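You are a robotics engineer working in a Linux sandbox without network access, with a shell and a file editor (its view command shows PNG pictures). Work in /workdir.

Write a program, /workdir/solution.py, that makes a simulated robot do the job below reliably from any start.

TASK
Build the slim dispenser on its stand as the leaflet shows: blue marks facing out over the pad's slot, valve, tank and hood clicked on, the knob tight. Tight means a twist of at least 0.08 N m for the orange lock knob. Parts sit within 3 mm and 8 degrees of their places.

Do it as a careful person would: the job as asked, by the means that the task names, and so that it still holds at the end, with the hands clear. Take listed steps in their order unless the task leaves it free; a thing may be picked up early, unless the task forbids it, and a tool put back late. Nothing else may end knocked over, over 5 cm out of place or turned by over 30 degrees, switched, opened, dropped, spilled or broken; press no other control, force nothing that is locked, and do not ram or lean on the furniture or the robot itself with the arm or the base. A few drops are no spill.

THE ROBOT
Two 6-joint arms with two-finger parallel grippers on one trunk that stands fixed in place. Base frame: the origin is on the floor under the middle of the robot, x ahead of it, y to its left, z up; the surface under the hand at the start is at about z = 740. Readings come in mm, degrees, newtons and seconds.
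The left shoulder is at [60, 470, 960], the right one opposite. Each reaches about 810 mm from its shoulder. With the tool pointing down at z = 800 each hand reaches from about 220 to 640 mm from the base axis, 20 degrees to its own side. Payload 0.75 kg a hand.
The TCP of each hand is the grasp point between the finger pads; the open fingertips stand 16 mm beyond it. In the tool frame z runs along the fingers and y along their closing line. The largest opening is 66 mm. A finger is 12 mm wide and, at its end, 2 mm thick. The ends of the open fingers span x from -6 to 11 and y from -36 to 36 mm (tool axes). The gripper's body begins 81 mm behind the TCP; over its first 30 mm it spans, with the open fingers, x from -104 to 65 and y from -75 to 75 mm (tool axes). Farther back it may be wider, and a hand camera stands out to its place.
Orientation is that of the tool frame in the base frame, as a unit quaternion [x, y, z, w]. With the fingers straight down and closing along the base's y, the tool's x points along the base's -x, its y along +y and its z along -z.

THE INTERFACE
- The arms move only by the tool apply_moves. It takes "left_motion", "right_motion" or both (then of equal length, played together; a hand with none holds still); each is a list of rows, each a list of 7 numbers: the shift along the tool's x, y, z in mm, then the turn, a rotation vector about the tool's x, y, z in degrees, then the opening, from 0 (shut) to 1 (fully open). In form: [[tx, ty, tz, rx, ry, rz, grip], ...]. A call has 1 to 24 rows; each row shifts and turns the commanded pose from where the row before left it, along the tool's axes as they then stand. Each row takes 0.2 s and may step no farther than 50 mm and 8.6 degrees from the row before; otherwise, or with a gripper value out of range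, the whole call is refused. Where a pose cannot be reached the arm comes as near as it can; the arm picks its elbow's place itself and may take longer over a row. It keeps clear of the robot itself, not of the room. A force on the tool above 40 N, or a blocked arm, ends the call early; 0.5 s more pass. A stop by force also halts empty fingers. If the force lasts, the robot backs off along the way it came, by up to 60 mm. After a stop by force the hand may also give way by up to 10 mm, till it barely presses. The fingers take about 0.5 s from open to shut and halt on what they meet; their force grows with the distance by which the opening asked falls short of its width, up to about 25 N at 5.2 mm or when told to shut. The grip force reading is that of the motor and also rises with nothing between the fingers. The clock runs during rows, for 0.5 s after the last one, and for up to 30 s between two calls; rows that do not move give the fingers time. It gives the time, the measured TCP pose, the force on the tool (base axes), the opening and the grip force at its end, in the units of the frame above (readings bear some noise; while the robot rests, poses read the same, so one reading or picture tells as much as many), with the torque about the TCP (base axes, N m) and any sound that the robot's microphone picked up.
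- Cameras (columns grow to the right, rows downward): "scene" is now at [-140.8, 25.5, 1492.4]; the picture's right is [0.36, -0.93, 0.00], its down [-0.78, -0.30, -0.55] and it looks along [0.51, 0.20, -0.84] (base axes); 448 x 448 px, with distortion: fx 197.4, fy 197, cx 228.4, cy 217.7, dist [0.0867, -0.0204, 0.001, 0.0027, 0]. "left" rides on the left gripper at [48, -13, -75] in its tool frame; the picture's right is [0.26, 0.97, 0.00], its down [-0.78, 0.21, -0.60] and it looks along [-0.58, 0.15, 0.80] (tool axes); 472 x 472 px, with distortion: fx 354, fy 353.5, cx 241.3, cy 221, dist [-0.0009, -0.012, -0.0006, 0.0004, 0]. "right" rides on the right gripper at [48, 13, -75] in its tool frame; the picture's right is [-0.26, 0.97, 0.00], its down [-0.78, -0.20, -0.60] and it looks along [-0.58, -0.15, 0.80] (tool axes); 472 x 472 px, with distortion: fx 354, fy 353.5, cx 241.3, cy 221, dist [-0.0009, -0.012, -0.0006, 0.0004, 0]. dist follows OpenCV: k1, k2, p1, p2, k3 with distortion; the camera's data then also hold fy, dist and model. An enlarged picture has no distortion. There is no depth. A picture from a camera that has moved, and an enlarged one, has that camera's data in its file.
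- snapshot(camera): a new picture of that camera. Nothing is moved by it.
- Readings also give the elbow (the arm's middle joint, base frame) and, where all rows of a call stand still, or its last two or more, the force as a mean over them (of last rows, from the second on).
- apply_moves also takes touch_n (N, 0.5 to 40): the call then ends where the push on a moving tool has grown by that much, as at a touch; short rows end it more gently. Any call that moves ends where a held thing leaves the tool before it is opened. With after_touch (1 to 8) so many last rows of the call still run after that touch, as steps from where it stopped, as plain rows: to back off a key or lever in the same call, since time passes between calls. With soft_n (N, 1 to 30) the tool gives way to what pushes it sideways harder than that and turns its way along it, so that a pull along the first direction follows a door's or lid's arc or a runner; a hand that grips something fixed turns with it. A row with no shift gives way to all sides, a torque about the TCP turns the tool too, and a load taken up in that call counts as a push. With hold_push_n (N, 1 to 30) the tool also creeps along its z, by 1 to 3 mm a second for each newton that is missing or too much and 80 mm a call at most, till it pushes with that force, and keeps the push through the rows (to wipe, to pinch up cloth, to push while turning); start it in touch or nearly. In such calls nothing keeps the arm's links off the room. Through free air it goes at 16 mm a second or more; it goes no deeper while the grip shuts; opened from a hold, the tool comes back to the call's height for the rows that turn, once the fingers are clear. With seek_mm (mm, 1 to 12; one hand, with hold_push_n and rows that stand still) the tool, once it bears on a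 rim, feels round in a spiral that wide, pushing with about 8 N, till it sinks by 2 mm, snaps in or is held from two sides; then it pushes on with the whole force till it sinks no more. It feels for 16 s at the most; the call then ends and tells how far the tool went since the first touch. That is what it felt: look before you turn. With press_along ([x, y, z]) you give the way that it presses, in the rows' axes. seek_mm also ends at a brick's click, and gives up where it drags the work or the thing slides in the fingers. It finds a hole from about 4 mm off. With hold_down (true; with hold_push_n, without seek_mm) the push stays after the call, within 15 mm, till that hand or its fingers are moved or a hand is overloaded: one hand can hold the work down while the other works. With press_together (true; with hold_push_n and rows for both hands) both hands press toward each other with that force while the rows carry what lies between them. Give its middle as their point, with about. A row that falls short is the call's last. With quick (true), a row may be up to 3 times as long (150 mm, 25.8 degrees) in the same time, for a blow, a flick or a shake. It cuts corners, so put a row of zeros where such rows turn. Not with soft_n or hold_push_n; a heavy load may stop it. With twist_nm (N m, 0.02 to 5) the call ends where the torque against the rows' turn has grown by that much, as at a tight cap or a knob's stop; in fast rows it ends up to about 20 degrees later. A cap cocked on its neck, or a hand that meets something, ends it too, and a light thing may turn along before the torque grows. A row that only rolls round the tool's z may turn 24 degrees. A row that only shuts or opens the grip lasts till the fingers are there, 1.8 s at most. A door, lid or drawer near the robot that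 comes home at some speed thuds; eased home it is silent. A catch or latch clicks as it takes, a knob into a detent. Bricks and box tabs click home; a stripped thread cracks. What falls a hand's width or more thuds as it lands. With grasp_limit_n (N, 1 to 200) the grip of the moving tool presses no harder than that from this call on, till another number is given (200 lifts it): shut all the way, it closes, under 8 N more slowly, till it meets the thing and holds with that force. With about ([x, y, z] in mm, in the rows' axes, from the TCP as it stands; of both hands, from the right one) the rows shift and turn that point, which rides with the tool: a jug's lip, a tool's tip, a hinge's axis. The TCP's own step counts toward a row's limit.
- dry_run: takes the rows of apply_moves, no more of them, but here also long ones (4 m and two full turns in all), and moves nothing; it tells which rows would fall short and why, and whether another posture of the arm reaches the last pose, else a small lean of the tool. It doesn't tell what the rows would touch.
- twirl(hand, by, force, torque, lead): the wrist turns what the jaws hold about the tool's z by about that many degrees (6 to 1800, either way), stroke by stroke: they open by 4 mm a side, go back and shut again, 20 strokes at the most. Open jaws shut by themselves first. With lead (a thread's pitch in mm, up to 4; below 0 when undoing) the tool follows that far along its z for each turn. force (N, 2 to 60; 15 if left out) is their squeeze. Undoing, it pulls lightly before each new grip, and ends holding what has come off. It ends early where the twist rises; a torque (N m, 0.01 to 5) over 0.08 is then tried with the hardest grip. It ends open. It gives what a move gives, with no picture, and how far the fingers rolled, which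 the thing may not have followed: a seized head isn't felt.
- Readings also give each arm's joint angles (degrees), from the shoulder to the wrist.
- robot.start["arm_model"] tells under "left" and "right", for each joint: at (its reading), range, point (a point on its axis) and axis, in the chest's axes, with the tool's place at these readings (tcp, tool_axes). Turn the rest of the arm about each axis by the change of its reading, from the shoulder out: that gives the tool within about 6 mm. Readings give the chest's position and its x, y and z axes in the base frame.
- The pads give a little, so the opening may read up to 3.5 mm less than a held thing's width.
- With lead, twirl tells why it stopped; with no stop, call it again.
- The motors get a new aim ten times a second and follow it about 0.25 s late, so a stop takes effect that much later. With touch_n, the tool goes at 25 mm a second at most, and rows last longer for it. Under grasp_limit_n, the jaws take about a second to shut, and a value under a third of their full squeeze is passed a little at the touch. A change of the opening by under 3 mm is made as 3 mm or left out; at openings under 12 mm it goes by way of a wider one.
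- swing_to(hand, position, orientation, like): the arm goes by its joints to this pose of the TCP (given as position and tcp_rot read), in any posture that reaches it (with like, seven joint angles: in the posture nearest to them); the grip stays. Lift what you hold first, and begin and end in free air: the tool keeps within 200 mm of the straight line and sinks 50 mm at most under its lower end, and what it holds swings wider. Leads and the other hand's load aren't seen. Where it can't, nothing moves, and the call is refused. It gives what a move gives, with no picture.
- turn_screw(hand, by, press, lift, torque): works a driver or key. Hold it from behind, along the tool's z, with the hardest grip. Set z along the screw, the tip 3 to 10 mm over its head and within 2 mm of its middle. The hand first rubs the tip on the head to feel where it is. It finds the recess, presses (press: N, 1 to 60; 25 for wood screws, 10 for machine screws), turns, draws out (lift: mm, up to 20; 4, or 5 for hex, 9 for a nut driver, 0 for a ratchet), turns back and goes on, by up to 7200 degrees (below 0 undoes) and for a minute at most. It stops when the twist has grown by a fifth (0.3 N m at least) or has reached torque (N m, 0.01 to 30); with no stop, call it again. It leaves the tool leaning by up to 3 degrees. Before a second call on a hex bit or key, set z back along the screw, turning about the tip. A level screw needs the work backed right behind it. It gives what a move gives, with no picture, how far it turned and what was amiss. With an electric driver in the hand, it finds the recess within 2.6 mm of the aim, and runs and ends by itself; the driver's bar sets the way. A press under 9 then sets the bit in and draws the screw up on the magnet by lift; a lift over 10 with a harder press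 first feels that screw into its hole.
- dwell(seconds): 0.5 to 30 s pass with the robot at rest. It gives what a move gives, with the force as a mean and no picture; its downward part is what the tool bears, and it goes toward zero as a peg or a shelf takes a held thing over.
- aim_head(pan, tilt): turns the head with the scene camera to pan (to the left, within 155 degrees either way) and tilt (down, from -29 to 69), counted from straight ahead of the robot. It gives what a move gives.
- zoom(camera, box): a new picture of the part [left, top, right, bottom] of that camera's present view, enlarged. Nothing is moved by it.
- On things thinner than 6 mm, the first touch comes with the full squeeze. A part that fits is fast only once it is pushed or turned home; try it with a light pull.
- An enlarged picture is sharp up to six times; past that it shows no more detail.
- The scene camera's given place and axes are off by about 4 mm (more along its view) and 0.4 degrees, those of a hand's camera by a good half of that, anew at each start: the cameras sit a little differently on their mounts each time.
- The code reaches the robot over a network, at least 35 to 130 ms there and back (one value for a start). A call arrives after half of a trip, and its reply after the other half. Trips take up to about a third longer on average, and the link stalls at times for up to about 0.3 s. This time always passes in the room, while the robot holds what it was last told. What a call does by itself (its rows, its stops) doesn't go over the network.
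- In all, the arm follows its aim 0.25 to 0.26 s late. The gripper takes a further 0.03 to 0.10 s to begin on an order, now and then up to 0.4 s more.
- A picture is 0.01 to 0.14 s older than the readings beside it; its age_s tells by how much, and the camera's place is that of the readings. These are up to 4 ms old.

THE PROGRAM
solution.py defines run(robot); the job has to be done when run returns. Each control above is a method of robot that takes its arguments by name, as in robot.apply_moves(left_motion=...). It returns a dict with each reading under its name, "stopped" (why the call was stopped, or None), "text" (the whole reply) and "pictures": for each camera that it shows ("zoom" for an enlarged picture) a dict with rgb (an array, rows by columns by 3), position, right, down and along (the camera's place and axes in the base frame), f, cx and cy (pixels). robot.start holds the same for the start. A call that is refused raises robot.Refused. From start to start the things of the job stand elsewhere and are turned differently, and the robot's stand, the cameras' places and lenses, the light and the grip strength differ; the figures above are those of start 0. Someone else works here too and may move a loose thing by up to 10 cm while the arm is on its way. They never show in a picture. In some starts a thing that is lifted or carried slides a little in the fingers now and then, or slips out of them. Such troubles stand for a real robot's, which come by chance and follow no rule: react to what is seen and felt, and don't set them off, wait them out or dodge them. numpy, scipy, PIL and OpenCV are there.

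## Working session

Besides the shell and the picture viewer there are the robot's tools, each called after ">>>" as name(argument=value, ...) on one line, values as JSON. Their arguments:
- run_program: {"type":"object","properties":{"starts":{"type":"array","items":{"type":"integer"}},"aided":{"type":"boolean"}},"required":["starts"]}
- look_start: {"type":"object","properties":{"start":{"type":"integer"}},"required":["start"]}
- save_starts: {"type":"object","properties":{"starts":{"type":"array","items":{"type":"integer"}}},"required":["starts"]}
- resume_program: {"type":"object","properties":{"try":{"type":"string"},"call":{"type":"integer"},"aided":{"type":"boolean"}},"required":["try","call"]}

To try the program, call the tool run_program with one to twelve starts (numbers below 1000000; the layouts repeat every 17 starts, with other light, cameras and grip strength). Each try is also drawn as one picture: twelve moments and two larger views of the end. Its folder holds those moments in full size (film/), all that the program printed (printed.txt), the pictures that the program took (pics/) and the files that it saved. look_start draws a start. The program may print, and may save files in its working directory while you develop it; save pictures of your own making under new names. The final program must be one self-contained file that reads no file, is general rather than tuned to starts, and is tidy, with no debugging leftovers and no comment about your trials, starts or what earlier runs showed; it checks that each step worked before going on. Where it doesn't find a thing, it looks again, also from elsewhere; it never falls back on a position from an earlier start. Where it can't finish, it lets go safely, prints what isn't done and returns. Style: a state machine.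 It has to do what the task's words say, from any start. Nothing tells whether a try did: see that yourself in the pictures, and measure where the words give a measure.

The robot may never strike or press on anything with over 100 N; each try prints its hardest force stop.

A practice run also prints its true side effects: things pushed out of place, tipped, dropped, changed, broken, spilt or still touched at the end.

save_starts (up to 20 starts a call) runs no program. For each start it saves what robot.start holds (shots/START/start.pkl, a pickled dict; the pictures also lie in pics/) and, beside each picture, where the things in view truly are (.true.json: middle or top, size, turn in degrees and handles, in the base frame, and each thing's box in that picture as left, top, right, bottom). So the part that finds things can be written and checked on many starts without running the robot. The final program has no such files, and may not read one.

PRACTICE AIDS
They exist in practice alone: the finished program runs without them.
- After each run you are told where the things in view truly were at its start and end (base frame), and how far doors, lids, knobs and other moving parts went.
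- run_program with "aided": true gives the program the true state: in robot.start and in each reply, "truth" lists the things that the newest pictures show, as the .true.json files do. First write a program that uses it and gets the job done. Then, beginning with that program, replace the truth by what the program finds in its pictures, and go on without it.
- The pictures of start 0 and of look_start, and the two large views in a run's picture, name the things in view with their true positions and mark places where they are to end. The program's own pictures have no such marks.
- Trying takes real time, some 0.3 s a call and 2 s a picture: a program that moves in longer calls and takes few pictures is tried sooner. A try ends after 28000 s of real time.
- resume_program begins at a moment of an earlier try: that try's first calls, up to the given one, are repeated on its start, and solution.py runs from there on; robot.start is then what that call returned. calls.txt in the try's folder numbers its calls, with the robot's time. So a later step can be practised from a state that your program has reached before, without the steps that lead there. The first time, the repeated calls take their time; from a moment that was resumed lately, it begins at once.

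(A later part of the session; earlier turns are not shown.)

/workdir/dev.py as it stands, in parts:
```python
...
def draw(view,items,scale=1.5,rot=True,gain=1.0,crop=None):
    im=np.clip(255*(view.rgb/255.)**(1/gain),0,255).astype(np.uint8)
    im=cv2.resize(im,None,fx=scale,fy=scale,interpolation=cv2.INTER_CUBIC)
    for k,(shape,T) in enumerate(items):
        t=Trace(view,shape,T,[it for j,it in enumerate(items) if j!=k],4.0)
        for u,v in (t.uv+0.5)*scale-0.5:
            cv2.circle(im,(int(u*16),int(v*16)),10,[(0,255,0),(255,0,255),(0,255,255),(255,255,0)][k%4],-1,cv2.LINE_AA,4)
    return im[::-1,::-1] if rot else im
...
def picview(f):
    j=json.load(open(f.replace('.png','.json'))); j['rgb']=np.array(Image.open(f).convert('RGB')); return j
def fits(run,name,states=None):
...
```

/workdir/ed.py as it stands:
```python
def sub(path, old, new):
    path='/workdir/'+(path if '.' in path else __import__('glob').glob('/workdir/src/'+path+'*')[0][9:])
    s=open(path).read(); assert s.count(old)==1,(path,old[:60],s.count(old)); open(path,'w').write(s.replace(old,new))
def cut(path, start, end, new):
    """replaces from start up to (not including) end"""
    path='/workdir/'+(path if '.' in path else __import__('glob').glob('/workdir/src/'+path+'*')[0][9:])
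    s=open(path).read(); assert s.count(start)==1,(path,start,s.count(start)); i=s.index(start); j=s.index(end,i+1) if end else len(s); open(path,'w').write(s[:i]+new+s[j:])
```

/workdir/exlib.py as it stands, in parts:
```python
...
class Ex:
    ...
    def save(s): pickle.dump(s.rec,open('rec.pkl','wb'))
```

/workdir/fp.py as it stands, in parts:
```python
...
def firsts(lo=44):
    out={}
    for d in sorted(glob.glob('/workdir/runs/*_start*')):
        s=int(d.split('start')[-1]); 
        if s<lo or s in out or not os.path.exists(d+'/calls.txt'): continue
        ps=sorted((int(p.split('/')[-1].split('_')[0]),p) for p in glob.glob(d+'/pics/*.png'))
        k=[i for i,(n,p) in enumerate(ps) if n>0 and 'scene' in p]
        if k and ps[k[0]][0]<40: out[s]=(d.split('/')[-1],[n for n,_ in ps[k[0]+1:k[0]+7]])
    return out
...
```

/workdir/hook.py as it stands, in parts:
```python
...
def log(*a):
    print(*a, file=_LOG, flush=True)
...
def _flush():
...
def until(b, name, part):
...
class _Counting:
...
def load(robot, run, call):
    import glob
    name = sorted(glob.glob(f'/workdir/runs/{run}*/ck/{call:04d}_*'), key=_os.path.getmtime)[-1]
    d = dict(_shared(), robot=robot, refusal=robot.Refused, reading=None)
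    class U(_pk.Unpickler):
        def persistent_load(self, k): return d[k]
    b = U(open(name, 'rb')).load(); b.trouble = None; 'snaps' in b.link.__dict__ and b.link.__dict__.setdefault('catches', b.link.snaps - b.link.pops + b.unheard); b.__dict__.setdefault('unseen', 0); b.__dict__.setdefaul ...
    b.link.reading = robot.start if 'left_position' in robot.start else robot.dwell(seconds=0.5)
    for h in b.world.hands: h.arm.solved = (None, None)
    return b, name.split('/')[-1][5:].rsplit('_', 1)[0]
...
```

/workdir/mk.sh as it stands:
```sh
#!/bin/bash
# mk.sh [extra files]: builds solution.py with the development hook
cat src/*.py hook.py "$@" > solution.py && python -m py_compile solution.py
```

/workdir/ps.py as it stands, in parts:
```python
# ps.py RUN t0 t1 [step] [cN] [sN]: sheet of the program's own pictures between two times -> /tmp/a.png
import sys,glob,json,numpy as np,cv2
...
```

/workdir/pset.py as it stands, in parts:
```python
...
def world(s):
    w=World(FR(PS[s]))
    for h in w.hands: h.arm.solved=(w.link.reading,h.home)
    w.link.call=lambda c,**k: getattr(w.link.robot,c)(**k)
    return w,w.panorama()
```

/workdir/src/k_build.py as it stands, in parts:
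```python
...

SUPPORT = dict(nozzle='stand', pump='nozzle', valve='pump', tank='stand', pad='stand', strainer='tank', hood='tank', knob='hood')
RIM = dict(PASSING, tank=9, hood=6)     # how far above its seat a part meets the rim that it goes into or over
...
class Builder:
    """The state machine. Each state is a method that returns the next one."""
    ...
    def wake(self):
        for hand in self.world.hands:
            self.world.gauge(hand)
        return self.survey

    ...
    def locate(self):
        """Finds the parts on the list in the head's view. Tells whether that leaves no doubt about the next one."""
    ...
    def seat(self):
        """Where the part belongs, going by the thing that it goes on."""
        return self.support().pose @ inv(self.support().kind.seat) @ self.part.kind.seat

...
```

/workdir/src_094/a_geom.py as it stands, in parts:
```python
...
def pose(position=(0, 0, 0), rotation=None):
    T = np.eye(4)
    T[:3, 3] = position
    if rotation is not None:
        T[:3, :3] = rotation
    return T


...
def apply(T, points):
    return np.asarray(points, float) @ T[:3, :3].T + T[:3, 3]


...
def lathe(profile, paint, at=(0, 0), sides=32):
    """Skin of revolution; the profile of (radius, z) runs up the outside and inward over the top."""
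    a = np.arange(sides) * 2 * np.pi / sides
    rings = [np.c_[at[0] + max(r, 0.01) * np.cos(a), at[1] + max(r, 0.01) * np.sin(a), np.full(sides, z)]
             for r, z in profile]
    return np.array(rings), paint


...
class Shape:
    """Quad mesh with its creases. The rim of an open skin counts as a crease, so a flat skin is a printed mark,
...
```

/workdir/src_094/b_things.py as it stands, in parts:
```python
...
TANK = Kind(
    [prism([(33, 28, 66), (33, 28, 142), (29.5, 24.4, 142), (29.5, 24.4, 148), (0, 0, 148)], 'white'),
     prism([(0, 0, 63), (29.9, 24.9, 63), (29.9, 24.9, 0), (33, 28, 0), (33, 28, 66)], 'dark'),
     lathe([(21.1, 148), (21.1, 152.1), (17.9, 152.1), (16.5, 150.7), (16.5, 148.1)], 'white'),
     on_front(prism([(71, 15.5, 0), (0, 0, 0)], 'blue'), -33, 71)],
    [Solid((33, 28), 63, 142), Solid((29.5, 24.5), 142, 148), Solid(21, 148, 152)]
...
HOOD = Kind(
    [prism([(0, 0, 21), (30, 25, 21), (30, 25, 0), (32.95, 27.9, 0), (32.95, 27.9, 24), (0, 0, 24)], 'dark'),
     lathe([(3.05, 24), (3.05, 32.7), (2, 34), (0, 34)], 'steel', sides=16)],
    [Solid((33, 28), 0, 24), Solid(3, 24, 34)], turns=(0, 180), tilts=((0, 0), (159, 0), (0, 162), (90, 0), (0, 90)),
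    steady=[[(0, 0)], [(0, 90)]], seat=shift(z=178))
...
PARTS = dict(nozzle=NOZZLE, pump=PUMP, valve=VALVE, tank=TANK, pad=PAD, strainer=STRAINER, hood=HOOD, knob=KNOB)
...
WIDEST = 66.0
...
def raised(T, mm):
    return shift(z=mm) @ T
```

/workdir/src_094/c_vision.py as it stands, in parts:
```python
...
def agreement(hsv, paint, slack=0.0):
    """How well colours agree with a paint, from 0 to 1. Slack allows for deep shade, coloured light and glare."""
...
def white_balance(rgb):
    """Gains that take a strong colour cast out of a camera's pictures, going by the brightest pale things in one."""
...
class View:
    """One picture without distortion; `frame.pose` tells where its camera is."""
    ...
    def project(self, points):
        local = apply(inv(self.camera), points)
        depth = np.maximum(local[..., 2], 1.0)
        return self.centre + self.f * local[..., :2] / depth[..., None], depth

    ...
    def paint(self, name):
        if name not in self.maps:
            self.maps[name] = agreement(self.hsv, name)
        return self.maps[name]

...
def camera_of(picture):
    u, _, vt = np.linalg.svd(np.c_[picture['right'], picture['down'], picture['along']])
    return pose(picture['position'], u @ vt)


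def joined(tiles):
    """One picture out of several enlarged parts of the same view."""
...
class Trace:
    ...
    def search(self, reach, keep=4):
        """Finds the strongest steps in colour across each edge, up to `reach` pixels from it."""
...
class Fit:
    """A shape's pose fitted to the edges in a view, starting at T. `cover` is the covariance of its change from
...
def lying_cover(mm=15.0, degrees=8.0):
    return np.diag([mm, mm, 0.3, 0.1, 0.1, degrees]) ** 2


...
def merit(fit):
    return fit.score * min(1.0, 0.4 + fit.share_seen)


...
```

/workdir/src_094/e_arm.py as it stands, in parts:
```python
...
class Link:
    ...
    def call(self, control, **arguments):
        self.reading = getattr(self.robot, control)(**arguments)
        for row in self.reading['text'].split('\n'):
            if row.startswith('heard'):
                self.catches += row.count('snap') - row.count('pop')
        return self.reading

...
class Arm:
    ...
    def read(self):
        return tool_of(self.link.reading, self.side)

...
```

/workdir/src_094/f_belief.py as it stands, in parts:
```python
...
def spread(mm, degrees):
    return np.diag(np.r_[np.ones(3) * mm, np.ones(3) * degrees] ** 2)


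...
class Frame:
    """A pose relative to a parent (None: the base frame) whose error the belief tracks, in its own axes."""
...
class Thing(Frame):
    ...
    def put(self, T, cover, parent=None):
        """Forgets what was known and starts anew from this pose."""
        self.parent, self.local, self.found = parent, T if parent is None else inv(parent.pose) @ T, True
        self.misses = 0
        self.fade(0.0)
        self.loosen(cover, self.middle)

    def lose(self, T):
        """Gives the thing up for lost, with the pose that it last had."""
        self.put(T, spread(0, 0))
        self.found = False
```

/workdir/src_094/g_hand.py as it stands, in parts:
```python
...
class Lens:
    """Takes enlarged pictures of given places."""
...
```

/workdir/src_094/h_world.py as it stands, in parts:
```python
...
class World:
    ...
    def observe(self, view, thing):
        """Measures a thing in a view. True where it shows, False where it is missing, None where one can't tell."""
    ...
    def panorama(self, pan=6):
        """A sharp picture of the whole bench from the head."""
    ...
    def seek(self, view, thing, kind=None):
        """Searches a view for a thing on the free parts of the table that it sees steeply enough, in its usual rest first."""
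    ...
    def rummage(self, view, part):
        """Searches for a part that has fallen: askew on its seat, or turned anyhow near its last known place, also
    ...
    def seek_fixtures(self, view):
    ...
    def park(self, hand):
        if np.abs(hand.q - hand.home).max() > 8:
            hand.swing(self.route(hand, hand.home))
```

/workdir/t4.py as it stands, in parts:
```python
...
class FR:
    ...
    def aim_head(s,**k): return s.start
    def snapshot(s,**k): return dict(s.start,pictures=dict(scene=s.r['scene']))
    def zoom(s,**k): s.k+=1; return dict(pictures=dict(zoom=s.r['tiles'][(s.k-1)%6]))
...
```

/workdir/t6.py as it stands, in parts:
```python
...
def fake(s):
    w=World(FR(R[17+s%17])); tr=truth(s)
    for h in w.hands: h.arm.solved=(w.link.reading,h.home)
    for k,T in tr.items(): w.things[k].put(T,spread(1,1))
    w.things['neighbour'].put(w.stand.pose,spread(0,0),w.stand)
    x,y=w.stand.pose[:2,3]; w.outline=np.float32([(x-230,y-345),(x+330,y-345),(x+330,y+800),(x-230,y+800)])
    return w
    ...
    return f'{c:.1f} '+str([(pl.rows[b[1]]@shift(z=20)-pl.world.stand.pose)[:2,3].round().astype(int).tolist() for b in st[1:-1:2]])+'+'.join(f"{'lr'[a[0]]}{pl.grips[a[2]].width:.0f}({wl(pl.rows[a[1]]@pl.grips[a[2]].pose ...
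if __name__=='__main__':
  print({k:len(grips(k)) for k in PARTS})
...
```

View /tmp/b.png

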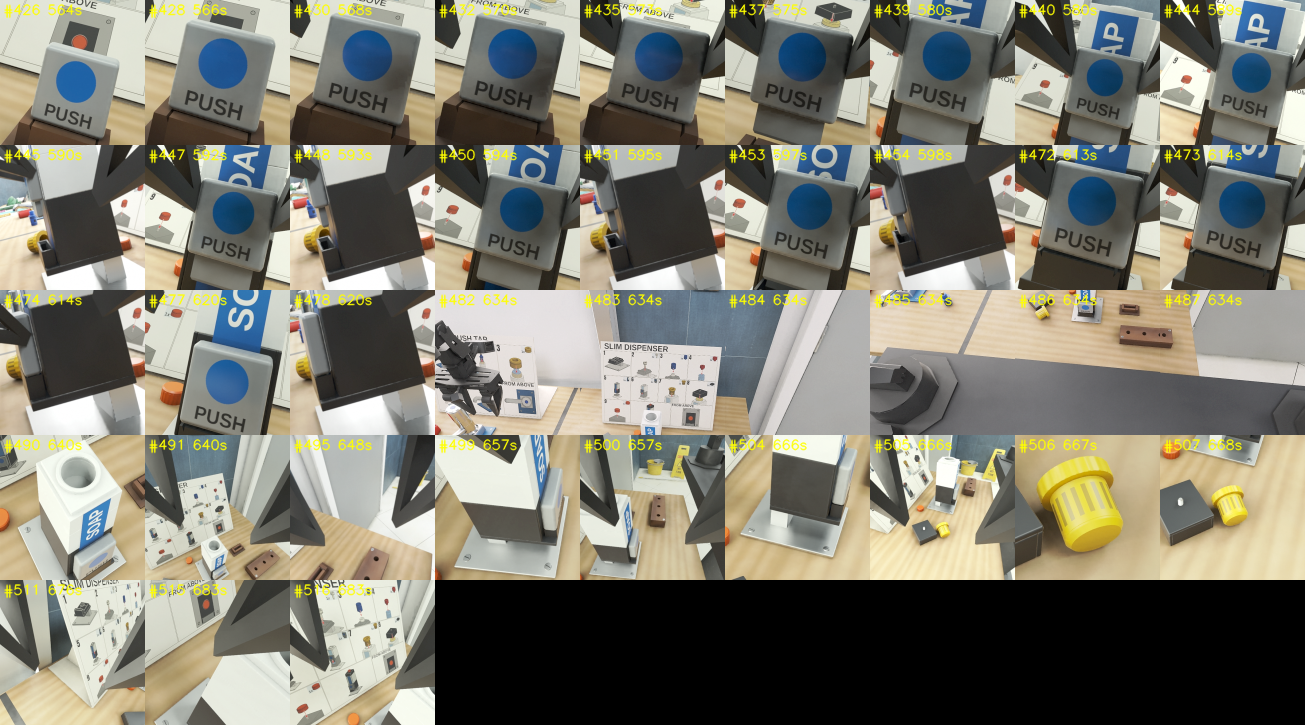

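```bash
cd /workdir; sed -n 1,25p t4.py | cut -c1-200; cat > t95.py <<'E'
exec(open('t6.py').read().split('def wl')[0])
def pictures(run):
    run=glob.glob('/workdir/runs/'+run+'*')[0]
    calls=[l.split() for l in open(run+'/calls.txt')]; calls=[int(c[0]) for c in calls if len(c)>3 and c[3] in('zoom','snapshot')]
    pics=sorted([p for p in glob.glob(run+'/pics/*.png') if not p.split('/')[-1].startswith('000')],key=lambda p:int(p.split('/')[-1].split('_')[0]))
    gains={c:white_balance(picview(glob.glob(run+f'/pics/000*{c}.png')[0])['rgb']) for c in ('scene','left','right')}
    def get(n,cam='scene'):
        p=picview(dict(zip(calls,pics))[n]); return dict(p,rgb=np.minimum(p['rgb']*gains[cam]+.5,255).astype(np.uint8))
    return get,gains
def blank(s,pic):
    w=fake(s)
    for t in w.things.values(): t.found=False
    w.outline=None
    frame=Frame(w.belief,camera_of(pic),None,np.diag([3,3,6,.35,.35,.35])**2); w.head=Lens(w.link,'scene',pic,frame); return w
_ad=World.adopt
def ad(self,view,thing,fit,*a):
    r=_ad(self,view,thing,fit,*a); print('   seek',thing.name,r,fit and (round(float(merit(fit)),2),round(float(fit.edges),2),round(fit.share_seen,2),apply(fit.pose,thing.shape.middle).round(),fit.pose[:3,2].round(2))); return r
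World.adopt=ad
if __name__=='__main__':
    get,g=pictures('094_start204'); print(g)
    first=joined([get(n) for n in range(13,19)]); w=blank(204,first); v=View(first,w.head.frame); w.search(v,list(PARTS))
    for k in ('nozzle','pump','valve','tank','pad'): w.things[k].put(w.seat(w.things[k]),spread(.4,.3),w.stand)
    w.things['strainer'].found=False
    v=View(joined([get(n) for n in range(482,488)]),w.head.frame); print('late'); w.search(v,['strainer','hood','knob'])
    s=w.things['strainer']; print(w.rummage(v,s))
    uv=v.project(np.array([390,250,760.]))[0].astype(int); crop=v.rgb[uv[1]-60:uv[1]+60,uv[0]-60:uv[0]+60]; hs=v.hsv[uv[1]-60:uv[1]+60,uv[0]-60:uv[0]+60]
    m=np.repeat(v.paint('yellow')[uv[1]-60:uv[1]+60,uv[0]-60:uv[0]+60,None],3,2)*255
    y=(hs[...,0]>35)&(hs[...,0]<65)&(hs[...,1]>.5); print(np.percentile(hs[y],[10,50,90],axis=0))
    Image.fromarray(cv2.resize(np.hstack([crop,m.astype(np.uint8)]),None,fx=4,fy=4,interpolation=cv2.INTER_CUBIC)).save('/tmp/a.png')
    for n in (505,506,507,541,625):
        try: hv=View(get(n,'left'))
        except KeyError: continue
        s.found=False; print(n); w.seek(hv,s)
        hs=hv.hsv; y=(hs[...,0]>44)&(hs[...,0]<65)&(hs[...,1]>.5); print(np.percentile(hs[y],[10,50,90],axis=0).round(2).tolist())
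E
time python t95.py
```

```text
from surv import *
import time
class FR:
    def __init__(s,r):
        s.r=r; s.start=r['start']; s.k=0
    def aim_head(s,**k): return s.start
    def snapshot(s,**k): return dict(s.start,pictures=dict(scene=s.r['scene']))
    def zoom(s,**k): s.k+=1; return dict(pictures=dict(zoom=s.r['tiles'][(s.k-1)%6]))
for s in map(int,sys.argv[1:]):
    w=World(FR(R[s])); t=time.time()
    for h in w.hands: h.arm.solved=(w.link.reading,h.home); 
    w.link.call=lambda c,**k: getattr(w.link.robot,c)(**k)
    v=w.panorama(); w.search(v,list(PARTS)); tr=truth(s); out=[]
    off=w.stand.pose[:3,3]-tr['stand'][:3,3]
    for k,T in tr.items():
        th=w.things[k]
        if not th.found: out.append(k+':LOST'); continue
        e=np.linalg.norm(th.middle-apply(T,th.shape.middle)-off); a=angle(th.pose[:3,2],T[:3,2]); y=0 if th.kind.turns is None else wrap(heading(th.pose[:3,0])-heading(T[:3,0]),360/len(th.kind.turns))
        if e>5 or a>6 or abs(y)>5: out.append(f'{k}:{e:.0f},{a:.0f},{y:.0f}')
    print(s,s%17,f'{time.time()-t:.1f}s',off,*out)
{'scene': array([1., 1., 1.]), 'left': array([1.  , 1.  , 1.01]), 'right': array([1., 1., 1.])}
   seek stand True (0.69, 0.69, np.float64(1.0), array([423.,  91., 766.]), array([0., 0., 1.]))
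   seek rack True (0.86, 0.86, np.float64(1.0), array([327., -99., 757.]), array([0., 0., 1.]))
   seek holder True (0.8, 0.8, np.float64(1.0), array([437., -54., 750.]), array([0., 0., 1.]))
   seek tank True (0.72, 0.78, np.float64(1.0), array([353., 383., 768.]), array([-0.88, -0.48,  0.  ]))
   seek hood True (0.85, 0.85, np.float64(1.0), array([440., 265., 757.]), array([0., 0., 1.]))
   seek strainer True (0.83, 0.83, np.float64(1.0), array([297., 138., 758.]), array([0., 0., 1.]))
   seek nozzle True (0.77, 0.77, np.float64(1.0), array([517.,  63., 760.]), array([0., 0., 1.]))
   seek knob True (0.78, 0.78, np.float64(1.0), array([503., 159., 747.]), array([-0.,  0.,  1.]))
late
   seek strainer False (0.44, 0.64, np.float64(1.0), array([377., 238., 758.]), array([ 0.58, -0.79,  0.21]))
   seek strainer False None
False
[[39.48  0.55  0.56]
 [47.45  0.72  0.81]
 [50.24  0.89  0.91]]
505
   seek strainer True (0.57, 0.66, np.float64(1.0), array([382., 235., 758.]), array([ 0.57, -0.79,  0.21]))
[[49.76, 0.54, 0.69], [53.09, 0.66, 0.89], [56.34, 0.74, 0.99]]
506
   seek strainer False (0.35, 0.39, np.float64(1.0), array([384., 233., 758.]), array([ 0.61, -0.76,  0.21]))
[[45.19, 0.58, 0.71], [53.84, 0.77, 0.86], [55.17, 0.91, 0.91]]
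507
   seek strainer False (0.44, 0.48, np.float64(1.0), array([382., 235., 758.]), array([ 0.59, -0.78,  0.21]))
[[45.41, 0.57, 0.76], [53.67, 0.75, 0.94], [55.25, 0.89, 1.0]]
541
   seek strainer False (0.4, 0.71, np.float64(1.0), array([379., 237., 758.]), array([ 0.6 , -0.77,  0.21]))
[[47.65, 0.53, 0.76], [52.75, 0.65, 0.92], [54.85, 0.82, 0.99]]
625
   seek strainer True (0.56, 0.66, np.float64(1.0), array([382., 235., 758.]), array([ 0.61, -0.76,  0.21]))
[[49.68, 0.54, 0.61], [52.88, 0.66, 0.78], [55.04, 0.75, 0.89]]
real	0m21.051s
user	0m22.338s
sys	0m0.662s
```

View /tmp/a.png

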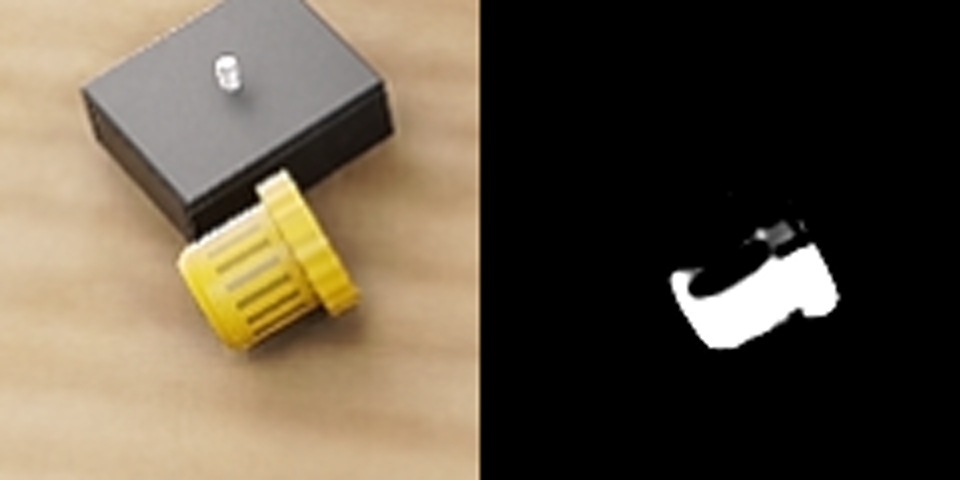

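```bash
cd /workdir; cat > e1.py <<'E'
from ed import sub
sub('c', """    yellow=((32, 60), (0.65, 2), (0.15, 2)), wood=((28, 47), (0.22, 0.66), (0.3, 2)))
GLARED = dict(dark='sheen', orange='peach')             # what flat tops turn into under a lamp
""", """    yellow=((32, 60), (0.65, 2), (0.15, 2)), straw=((45, 62), (0.4, 2), (0.6, 2)), wood=((28, 47), (0.22, 0.66), (0.3, 2)))
GLARED = dict(dark='sheen', orange='peach', yellow='straw')     # what upper sides turn into under a lamp
""")
E
python e1.py; cat >> t95.py <<'E'
    items=[]
    hv=View(get(505,'left')); s.found=False; w.seek(hv,s)
    for n in (506,507):
        hv=View(get(n,'left')); hv.frame=Frame(w.belief,hv.camera,None,spread(2,.3)); 
        T=s.pose; s.put(T,lying_cover(5,8)); print(n,w.observe(hv,s),s.scores[hv.frame]); items.append(draw(hv,[(s.shape,s.pose)],1.3))
    Image.fromarray(np.hstack([np.array(i) for i in items])).save('/tmp/a.png')
E
python t95.py | tail -22
cat > t96.py <<'E'
from surv import *
import glob
# wood hue over many head pictures: share of bench pixels taken for yellow
for run in sorted(glob.glob('runs/094_*')+glob.glob('runs/089_*')+glob.glob('runs/091_*')):
    out=[]
    for cam in ('scene','left'):
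        p=picview(glob.glob(run+f'/pics/000*{cam}.png')[0]); g=white_balance(p['rgb']); v=View(dict(p,rgb=np.minimum(p['rgb']*g+.5,255).astype(np.uint8)))
        wood=agreement(v.hsv,'wood',.4)>.7; out.append(f"{(agreement(v.hsv,'straw')[wood]>.5).mean():.2f} h{np.percentile(v.hsv[wood][:,0],90):.0f}")
    print(run[-3:],*out,end=' | ')
E
python t96.py
```

```text
False
[[39.48  0.55  0.56]
 [47.45  0.72  0.81]
 [50.24  0.89  0.91]]
505
   seek strainer True (0.69, 0.69, np.float64(1.0), array([383., 235., 758.]), array([ 0.57, -0.79,  0.21]))
[[49.76, 0.54, 0.69], [53.09, 0.66, 0.89], [56.34, 0.74, 0.99]]
506
   seek strainer False (0.39, 0.39, np.float64(1.0), array([383., 236., 758.]), array([ 0.61, -0.76,  0.21]))
[[45.19, 0.58, 0.71], [53.84, 0.77, 0.86], [55.17, 0.91, 0.91]]
507
   seek strainer False (0.47, 0.47, np.float64(1.0), array([382., 235., 758.]), array([ 0.59, -0.78,  0.21]))
[[45.41, 0.57, 0.76], [53.67, 0.75, 0.94], [55.25, 0.89, 1.0]]
541
   seek strainer True (0.71, 0.71, np.float64(1.0), array([379., 237., 758.]), array([ 0.6 , -0.77,  0.21]))
[[47.65, 0.53, 0.76], [52.75, 0.65, 0.92], [54.85, 0.82, 0.99]]
625
   seek strainer True (0.67, 0.67, np.float64(1.0), array([382., 235., 758.]), array([ 0.59, -0.78,  0.21]))
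[[49.68, 0.54, 0.61], [52.88, 0.66, 0.78], [55.04, 0.75, 0.89]]
   seek strainer True (0.69, 0.69, np.float64(1.0), array([383., 235., 758.]), array([ 0.57, -0.79,  0.21]))
506 True 0.50590690930814
507 True 0.5130528734594382
180 0.00 h38 0.00 h37 | 181 0.00 h38 0.00 h36 | 182 0.00 h37 0.00 h36 | 183 0.00 h35 0.00 h35 | 184 0.00 h37 0.00 h36 | 185 0.00 h39 0.00 h37 | 186 0.00 h39 0.00 h37 | 187 0.00 h46 0.00 h37 | 188 0.00 h37 0.00 h36 | 189 0.00 h35 0.00 h35 | 190 0.00 h42 0.00 h37 | 191 0.00 h41 0.00 h36 | 192 0.00 h36 0.00 h37 | 193 0.00 h37 0.00 h38 | 194 0.00 h46 0.00 h37 | 195 0.00 h34 0.00 h35 | 196 0.00 h40 0.00 h41 | 197 0.00 h38 0.00 h39 | 198 0.00 h37 0.00 h38 | 199 0.00 h37 0.00 h38 | 200 0.00 h35 0.00 h38 | 201 0.00 h42 0.00 h41 | 202 0.00 h37 0.00 h36 | 203 0.00 h38 0.00 h39 | 204 0.00 h36 0.00 h42 | 205 0.00 h37 0.00 h38 | 206 0.00 h37 0.00 h38 | 207 0.00 h36 0.00 h39 | 208 0.00 h36 0.00 h34 | 209 0.00 h38 0.00 h36 | 210 0.00 h36 0.00 h36 | 211 0.00 h38 0.00 h36 | 212 0.00 h41 0.00 h36 | 213 0.00 h46 0.00 h37 | 214 0.00 h37 0.00 h36 | 215 0.00 h41 0.00 h40 | 
```

View /tmp/a.png

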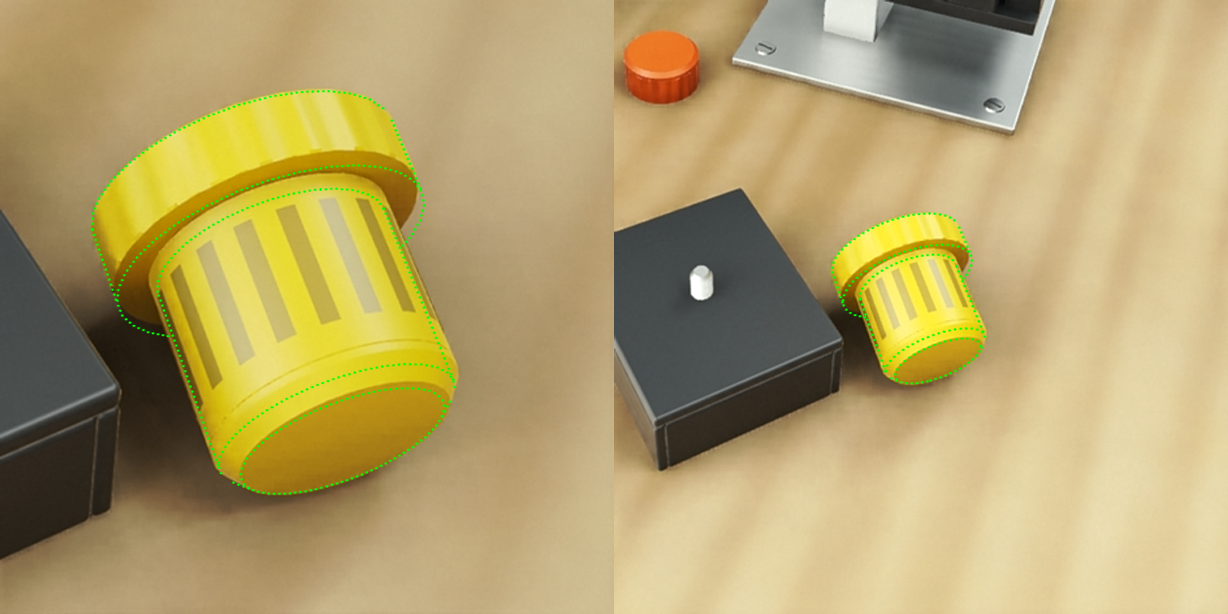

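```bash
cd /workdir; cat > t97.py <<'E'
exec(open('t95.py').read().split("if __name__")[0].replace('World.adopt=ad',''))
get,g=pictures('094_start204')
first=joined([get(n) for n in range(13,19)]); w=blank(204,first); v=View(first,w.head.frame); w.search(v,list(PARTS)); s=w.things['strainer']
hv=View(get(505,'left')); s.found=False; w.seek(hv,s); T=s.pose
lying=[(View(get(n,'left')),T,()) for n in (506,507,505)]
up=[]
for r in ('091_start195','091_start199','091_start200'):
    a=fits(r,'strainer'); up+=[(v,T,v.blockers) for v,T in a[::3]]
def ev(z,r0,c,R=15.1):
    sh=Shape([lathe([(0,0),(r0,0),(R,c),(R,z),(20.3,z),(20.3,37),(12.9,37),(12.9,3),(0,3)],'yellow')])
    f=lambda L,cv:[Fit(v,sh,T,cv,blockers=b,reaches=(24,16,10,6,4,2,2) if L is lying else (6,4,2,2)).edges for v,T,b in L]
    print(z,r0,c,R,np.round(f(lying,spread(4,5)),2),np.round(np.percentile(f(up,spread(1,1)),[10,50,90]),2),flush=True)
for a in [(26.2,13,2),(27,13,2),(27.6,13,2),(28.3,13,2),(27.6,12.5,3),(27.6,12,3),(27.6,12,4),(27.6,13,3),(27,12,3),(28.3,12,3)]: ev(*a)
E
time python t97.py
```

```text
26.2 13 2 15.1 [0.42 0.54 0.68] [0.59 0.71 0.82]
27 13 2 15.1 [0.48 0.59 0.78] [0.56 0.72 0.83]
27.6 13 2 15.1 [0.61 0.7  0.82] [0.58 0.77 0.84]
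28.3 13 2 15.1 [0.63 0.71 0.81] [0.6  0.75 0.78]
27.6 12.5 3 15.1 [0.63 0.72 0.83] [0.69 0.77 0.84]
27.6 12 3 15.1 [0.58 0.67 0.84] [0.61 0.77 0.84]
27.6 12 4 15.1 [0.62 0.65 0.82] [0.62 0.73 0.83]
27.6 13 3 15.1 [0.65 0.75 0.84] [0.67 0.77 0.84]
27 12 3 15.1 [0.48 0.55 0.77] [0.61 0.7  0.83]
28.3 12 3 15.1 [0.55 0.67 0.82] [0.56 0.73 0.77]
real	0m19.064s
user	0m19.892s
sys	0m0.750s
```

```bash
cd /workdir; cat > e1.py <<'E'
from ed import sub
sub('b', "(13, 0), (15.1, 2), (15.1, 26.2), (20.3, 26.2), (20.3, 37)", "(13, 0), (15.1, 3), (15.1, 27.6), (20.3, 27.6), (20.3, 37)")
sub('k', '''        A stray part may hide those under it, so it is found before they are judged."""
        for part in [self.world.things[name] for name in reversed(PARTS) if name not in self.todo]:
''', '''        A stray tank or hood may hide those under it, so it is found before they are judged."""
        listed = self.todo
        for part in [self.world.things[name] for name in reversed(PARTS) if name not in listed]:
''')
sub('k', """                return self.take_stock if self.locate() else self.scout
        if not self.todo and""", """                if part.kind in (TANK, HOOD):
                    break
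        if self.todo != listed:
            return self.take_stock if self.locate() else self.scout
        if not self.todo and""")
E
python e1.py; python ps.py 094_start204 262 500 2 c10 s130
```

```text
362 362
```

View /tmp/a.png

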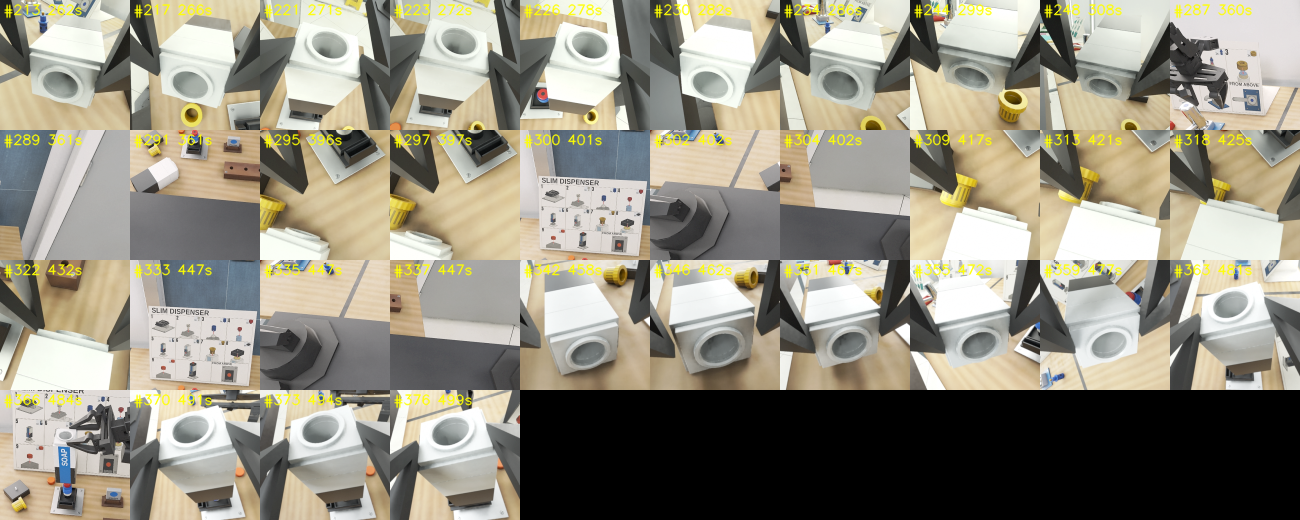

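```bash
cd /workdir; awk '$1>=222 && $1<=288 {printf "%s:%s%s ", $1, $2, ($4=="zoom"?"z":"")}' runs/094_start204/calls.txt; python ps.py 094_start204 '#223' '#226' '#228' '#230' '#232' '#234' '#236' '#238' '#240' '#242' '#244' '#245' '#246' '#248' '#290' '#291' c5 s260
```

```text
222:271.5z 223:271.9z 224:272.5z 225:277.7 226:277.8z 227:279.6 228:279.7z 229:281.7 230:281.8z 231:283.7 232:283.8z 233:285.7 234:285.8z 235:287.9 236:288.0z 237:289.9 238:291.5 239:292.7 240:293.9 241:295.5 242:297.1 243:298.8 244:298.9z 245:301.7z 246:305.8 247:307.4 248:307.5z 249:310.5z 250:318.8 251:320.0 252:321.0 253:322.0 254:323.0 255:324.0 256:325.0 257:326.0 258:327.0 259:328.0 260:329.0 261:330.0 262:331.0 263:332.1 264:333.1 265:334.1 266:335.1 267:336.1 268:337.1 269:338.2 270:339.2 271:340.2 272:341.2 273:342.2 274:343.2 275:344.3 276:345.3 277:346.3 278:347.3 279:348.3 280:349.4 281:350.4 282:351.4 283:352.4 284:354.2 285:356.0 286:360.3 287:360.4z 288:360.5z 362 362
```

View /tmp/a.png

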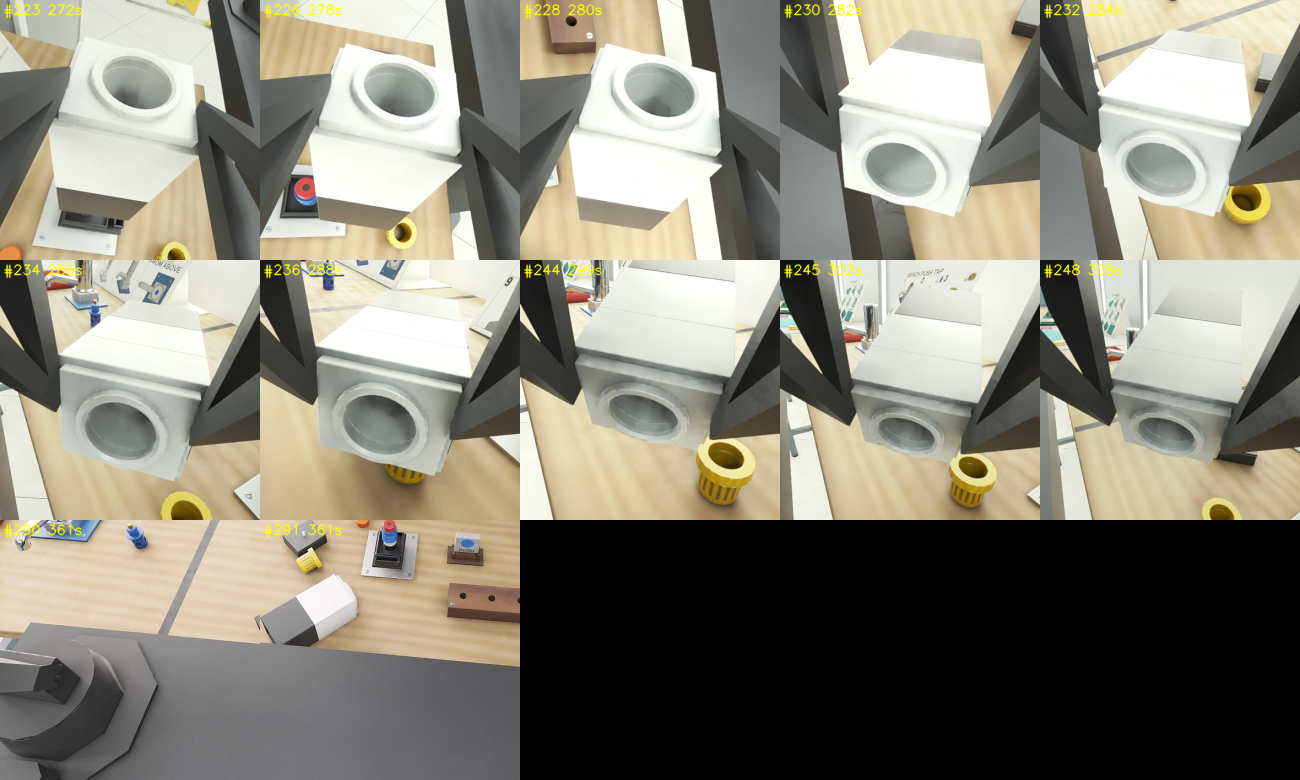

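```bash
cd /workdir; sed -n '/^class Arm/,$p' src/e_arm.py | head -75; sed -n '228,236p' runs/094_start209/calls.txt
```

```text
class Arm:
    """Moves one arm in terms of its readings. Each joint trails its aim by a steady sag and by the slack of its
    friction, on the side that it last came from; both are learnt as it goes, while the tool touches nothing."""

    def __init__(self, link, side):
        self.link, self.side = link, side
        self.chain = Chain(link.robot.start['arm_model'][side], chest_of(link.robot.start))
        self.aim, self.solved = self.read, (None, None)
        self.sag, self.scale, self.ways = np.zeros(6), np.ones(6), np.zeros(6)
        self.cover = np.diag(np.r_[np.full(6, 0.4), np.full(6, 0.2)] ** 2)
        self.grip, self.touching = min(self.width / WIDEST, 1.0), False

    def reading(self, name):
        return np.array(self.link.reading[self.side + '_' + name], float)

    @property
    def read(self):
        return tool_of(self.link.reading, self.side)

    @property
    def width(self):
        return float(self.reading('grip_width'))

    @property
    def force(self):
        return self.reading('wrist_force')

    @property
    def q(self):
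        if self.solved[0] is not self.link.reading:
            q = self.chain.solve(self.read)
            self.solved = self.link.reading, self.reading('joint angles')[TURNING] if np.isnan(q).any() else q
        return self.solved[1]

    def friction(self, q):
        """Degrees by which each moving joint usually trails its aim; the shoulder's share grows with its load."""
        wrist = apply(self.chain.tool(q), self.chain.wrist) - self.chain.shoulder
        return np.array([0.26, 0.1 + 0.0015 * np.hypot(wrist[0], wrist[1]), 0.42, 0.15, 0.1, 0.15])

    def lead(self, q, ways):
        return self.sag + self.scale * self.friction(q) * ways

    def aim_for(self, q, lead):
        return nudged(self.chain.tool(q), self.chain.jacobian(q) @ lead)

    def learn(self, moved):
        J = self.chain.jacobian(self.q)
        slopes = np.c_[J, J * self.friction(self.q) * self.ways]
        self.cover += np.diag(np.r_[np.full(6, min(0.035 + 0.012 * moved, 0.4)), np.full(6, 0.01)] ** 2)
        gain = self.cover @ slopes.T @ np.linalg.inv(slopes @ self.cover @ slopes.T + JITTER)
        step = gain @ (twist_between(self.read, self.aim) - J @ self.lead(self.q, self.ways))
        self.sag, self.scale = self.sag + step[:6], np.clip(self.scale + step[6:], 0.5, 1.8)
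        self.cover -= gain @ slopes @ self.cover

    def send(self, aims, **options):
        """Plays the poses as rows. Returns why the robot ended early, or None."""
        poses = []
        for T in aims:
            poses += line(poses[-1] if poses else self.aim, T, 49.0, 8.5)
        for first in range(0, len(poses), 24):
            rows = []
            for T in poses[first:first + 24]:
                step = inv(self.aim) @ T
                rows.append([*map(float, step[:3, 3]), *map(float, turn_of(step)), float(self.grip)])
                self.aim = T
            reply = self.link.call('apply_moves', **{self.side + '_motion': rows}, **options)
            trouble = reply['stopped'] or next((l for l in reply['text'].split('\n') if 'out of reach' in l), None)
            if trouble:
                self.aim, self.sag, self.ways = self.read, np.zeros(6), np.zeros(6)
                self.cover[:6, :6] += np.eye(6) * 0.5 ** 2
                return trouble
        return None

    def follow(self, postures, **options):
        """Takes the joints through the postures."""
228 279.2 s apply_moves
229 279.4 s zoom
230 281.3 s apply_moves
231 281.4 s zoom
232 283.8 s apply_moves
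233 285.4 s dwell
234 291.1 s apply_moves
235 292.4 s apply_moves
236 292.5 s zoom
```

>>> save_starts(starts=[209,204])

```text
shots/209: start.pkl, pics/000_scene.true.json, pics/000_right.true.json, pics/000_left.true.json
shots/204: start.pkl, pics/000_scene.true.json, pics/000_right.true.json, pics/000_left.true.json
```

```bash
cd /workdir; cat > x7.py <<'E'
from pk import load as _load
class _Proxy:
    def __init__(s, r, start): s._r, s.start = r, start
    def __getattr__(s, n): return getattr(s._r, n)
def run(robot):
    s209 = robot.start['t'] < 400
    start = dict(_load('/workdir/shots/%d/start.pkl' % (209 if s209 else 204)))
    robot = _Counting(_Proxy(robot, start)); b = _B[0] = Builder(robot); w = b.world; b.now = ''
    b.link.call('dwell', seconds=1)
    for h in w.hands: h.arm.aim = h.arm.read; h.arm.grip = min(h.arm.width / WIDEST, 1); h.drifted_at = h.arm.read
    for h in w.hands: w.park(h)
    b.wake(); b.view = w.panorama(); w.seek_fixtures(b.view)
    done = 3 if s209 else 5
    for k in list(PARTS)[:done]: w.things[k].put(w.seat(w.things[k]), spread(.4, .3), w.stand); w.things[k].sure = 1.0; b.showings[k] = 0.7
    b.todo = b.todo[done:]; b.link.catches = 1 if s209 else 2
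    if s209: b.part = w.things['tank']; b.part.lose(raised(w.seat(b.part), 80)); b.setbacks = 1
    b.wake = b.survey
    try: until(b, 'plan', 'pad' if s209 else 'hood')
    except Exception as e: log(_tb.format_exc()); print('EXC', repr(e)[:200])
    print(b.todo, b.link.catches, *_SB, sep=' | '); _flush()
E
grep -n "def until" -A9 hook.py | head -12; cat pk.py | head; ./mk.sh x7.py; awk '$1>=478 && $1<=483' runs/094_start204/calls.txt
```

```text
115:def until(b, name, part):
116-    f = getattr(Builder, name)
117-    def g(self):
118-        if self.todo[0] == part and (name != 'release' or self.move.seats): raise _Stop
119-        return f(self)
120-    setattr(Builder, name, g)
121-    try: b.run()
122-    except _Stop: pass
123-    setattr(Builder, name, f)
124-_cm = World.check_way
import json,numpy as np
from PIL import Image
def load(f):
    f=f.replace('.png','')
    d=json.load(open(f+'.json')); d={k:(np.array(v) if isinstance(v,list) else v) for k,v in d.items()}
    d['rgb']=np.array(Image.open(f+'.png').convert('RGB')); return d
def ray(p,u,v):
    d=p['along']+p['right']*(u-p['cx'])/p['f']+p['down']*(v-p['cy'])/p['f']; return d/np.linalg.norm(d)
def onz(p,u,v,z):
    d=ray(p,u,v); return p['position']+d*(z-p['position'][2])/d[2]
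478 620.4 s zoom
479 626.5 s apply_moves
480 632.1 s apply_moves
481 633.5 s apply_moves
482 633.6 s zoom
483 633.7 s zoom
```

>>> resume_program(try="094_start209", call=232, aided=true)

```text
start 209: the program crashed; ended at 284 s after 0 calls; force stops 0; side effects: none; picture: runs/096_start209/film.png
truly, at the start (base frame, mm): white nozzle middle [510.0, -242.0, 760.0], turned 144.0 degrees; blue pump middle [425.0, -200.0, 784.0], turned -90.0 degrees; grey push pad middle [535.0, -155.0, 775.0], turned -90.0 degrees; yellow strainer middle [701.0, 288.0, 758.0], turned 122.0 degrees; red valve middle [425.0, -250.0, 776.0], turned -90.0 degrees; dispenser tank body middle [387.0, 56.0, 768.0], turned -179.0 degrees; tank hood middle [405.0, 367.0, 757.0], turned 54.0 degrees; orange lock knob middle [513.0, 100.0, 747.0], turned 19.0 degrees
truly, at the end (base frame, mm): white nozzle middle [520.0, -11.0, 782.0], turned 122.0 degrees; blue pump middle [534.0, -80.0, 754.0], turned -41.0 degrees; grey push pad middle [535.0, -155.0, 775.0], turned -90.0 degrees; yellow strainer middle [701.0, 288.0, 758.0], turned 122.0 degrees; dispenser tank body middle [397.0, 12.0, 770.0], turned 164.0 degrees; tank hood middle [405.0, 367.0, 757.0], turned 54.0 degrees; orange lock knob middle [513.0, 100.0, 747.0], turned 19.0 degrees; dispenser leaflet middle [700.0, 9.0, 873.0], turned -95.0 degrees; light switch rocker middle [885.0, -150.0, 1193.0], turned to 7.0 degrees (shut -7.0, open 7.0)
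truly, parts that move: light switch rocker turns from -7 (shut) to 7 (open) degrees: 7 at the start, 7 to 7 on the way, 7 at the end
Traceback (most recent call last):
  File "solution.py", line 2946, in <module>
    from pk import load as _load
ModuleNotFoundError: No module named 'pk'
```

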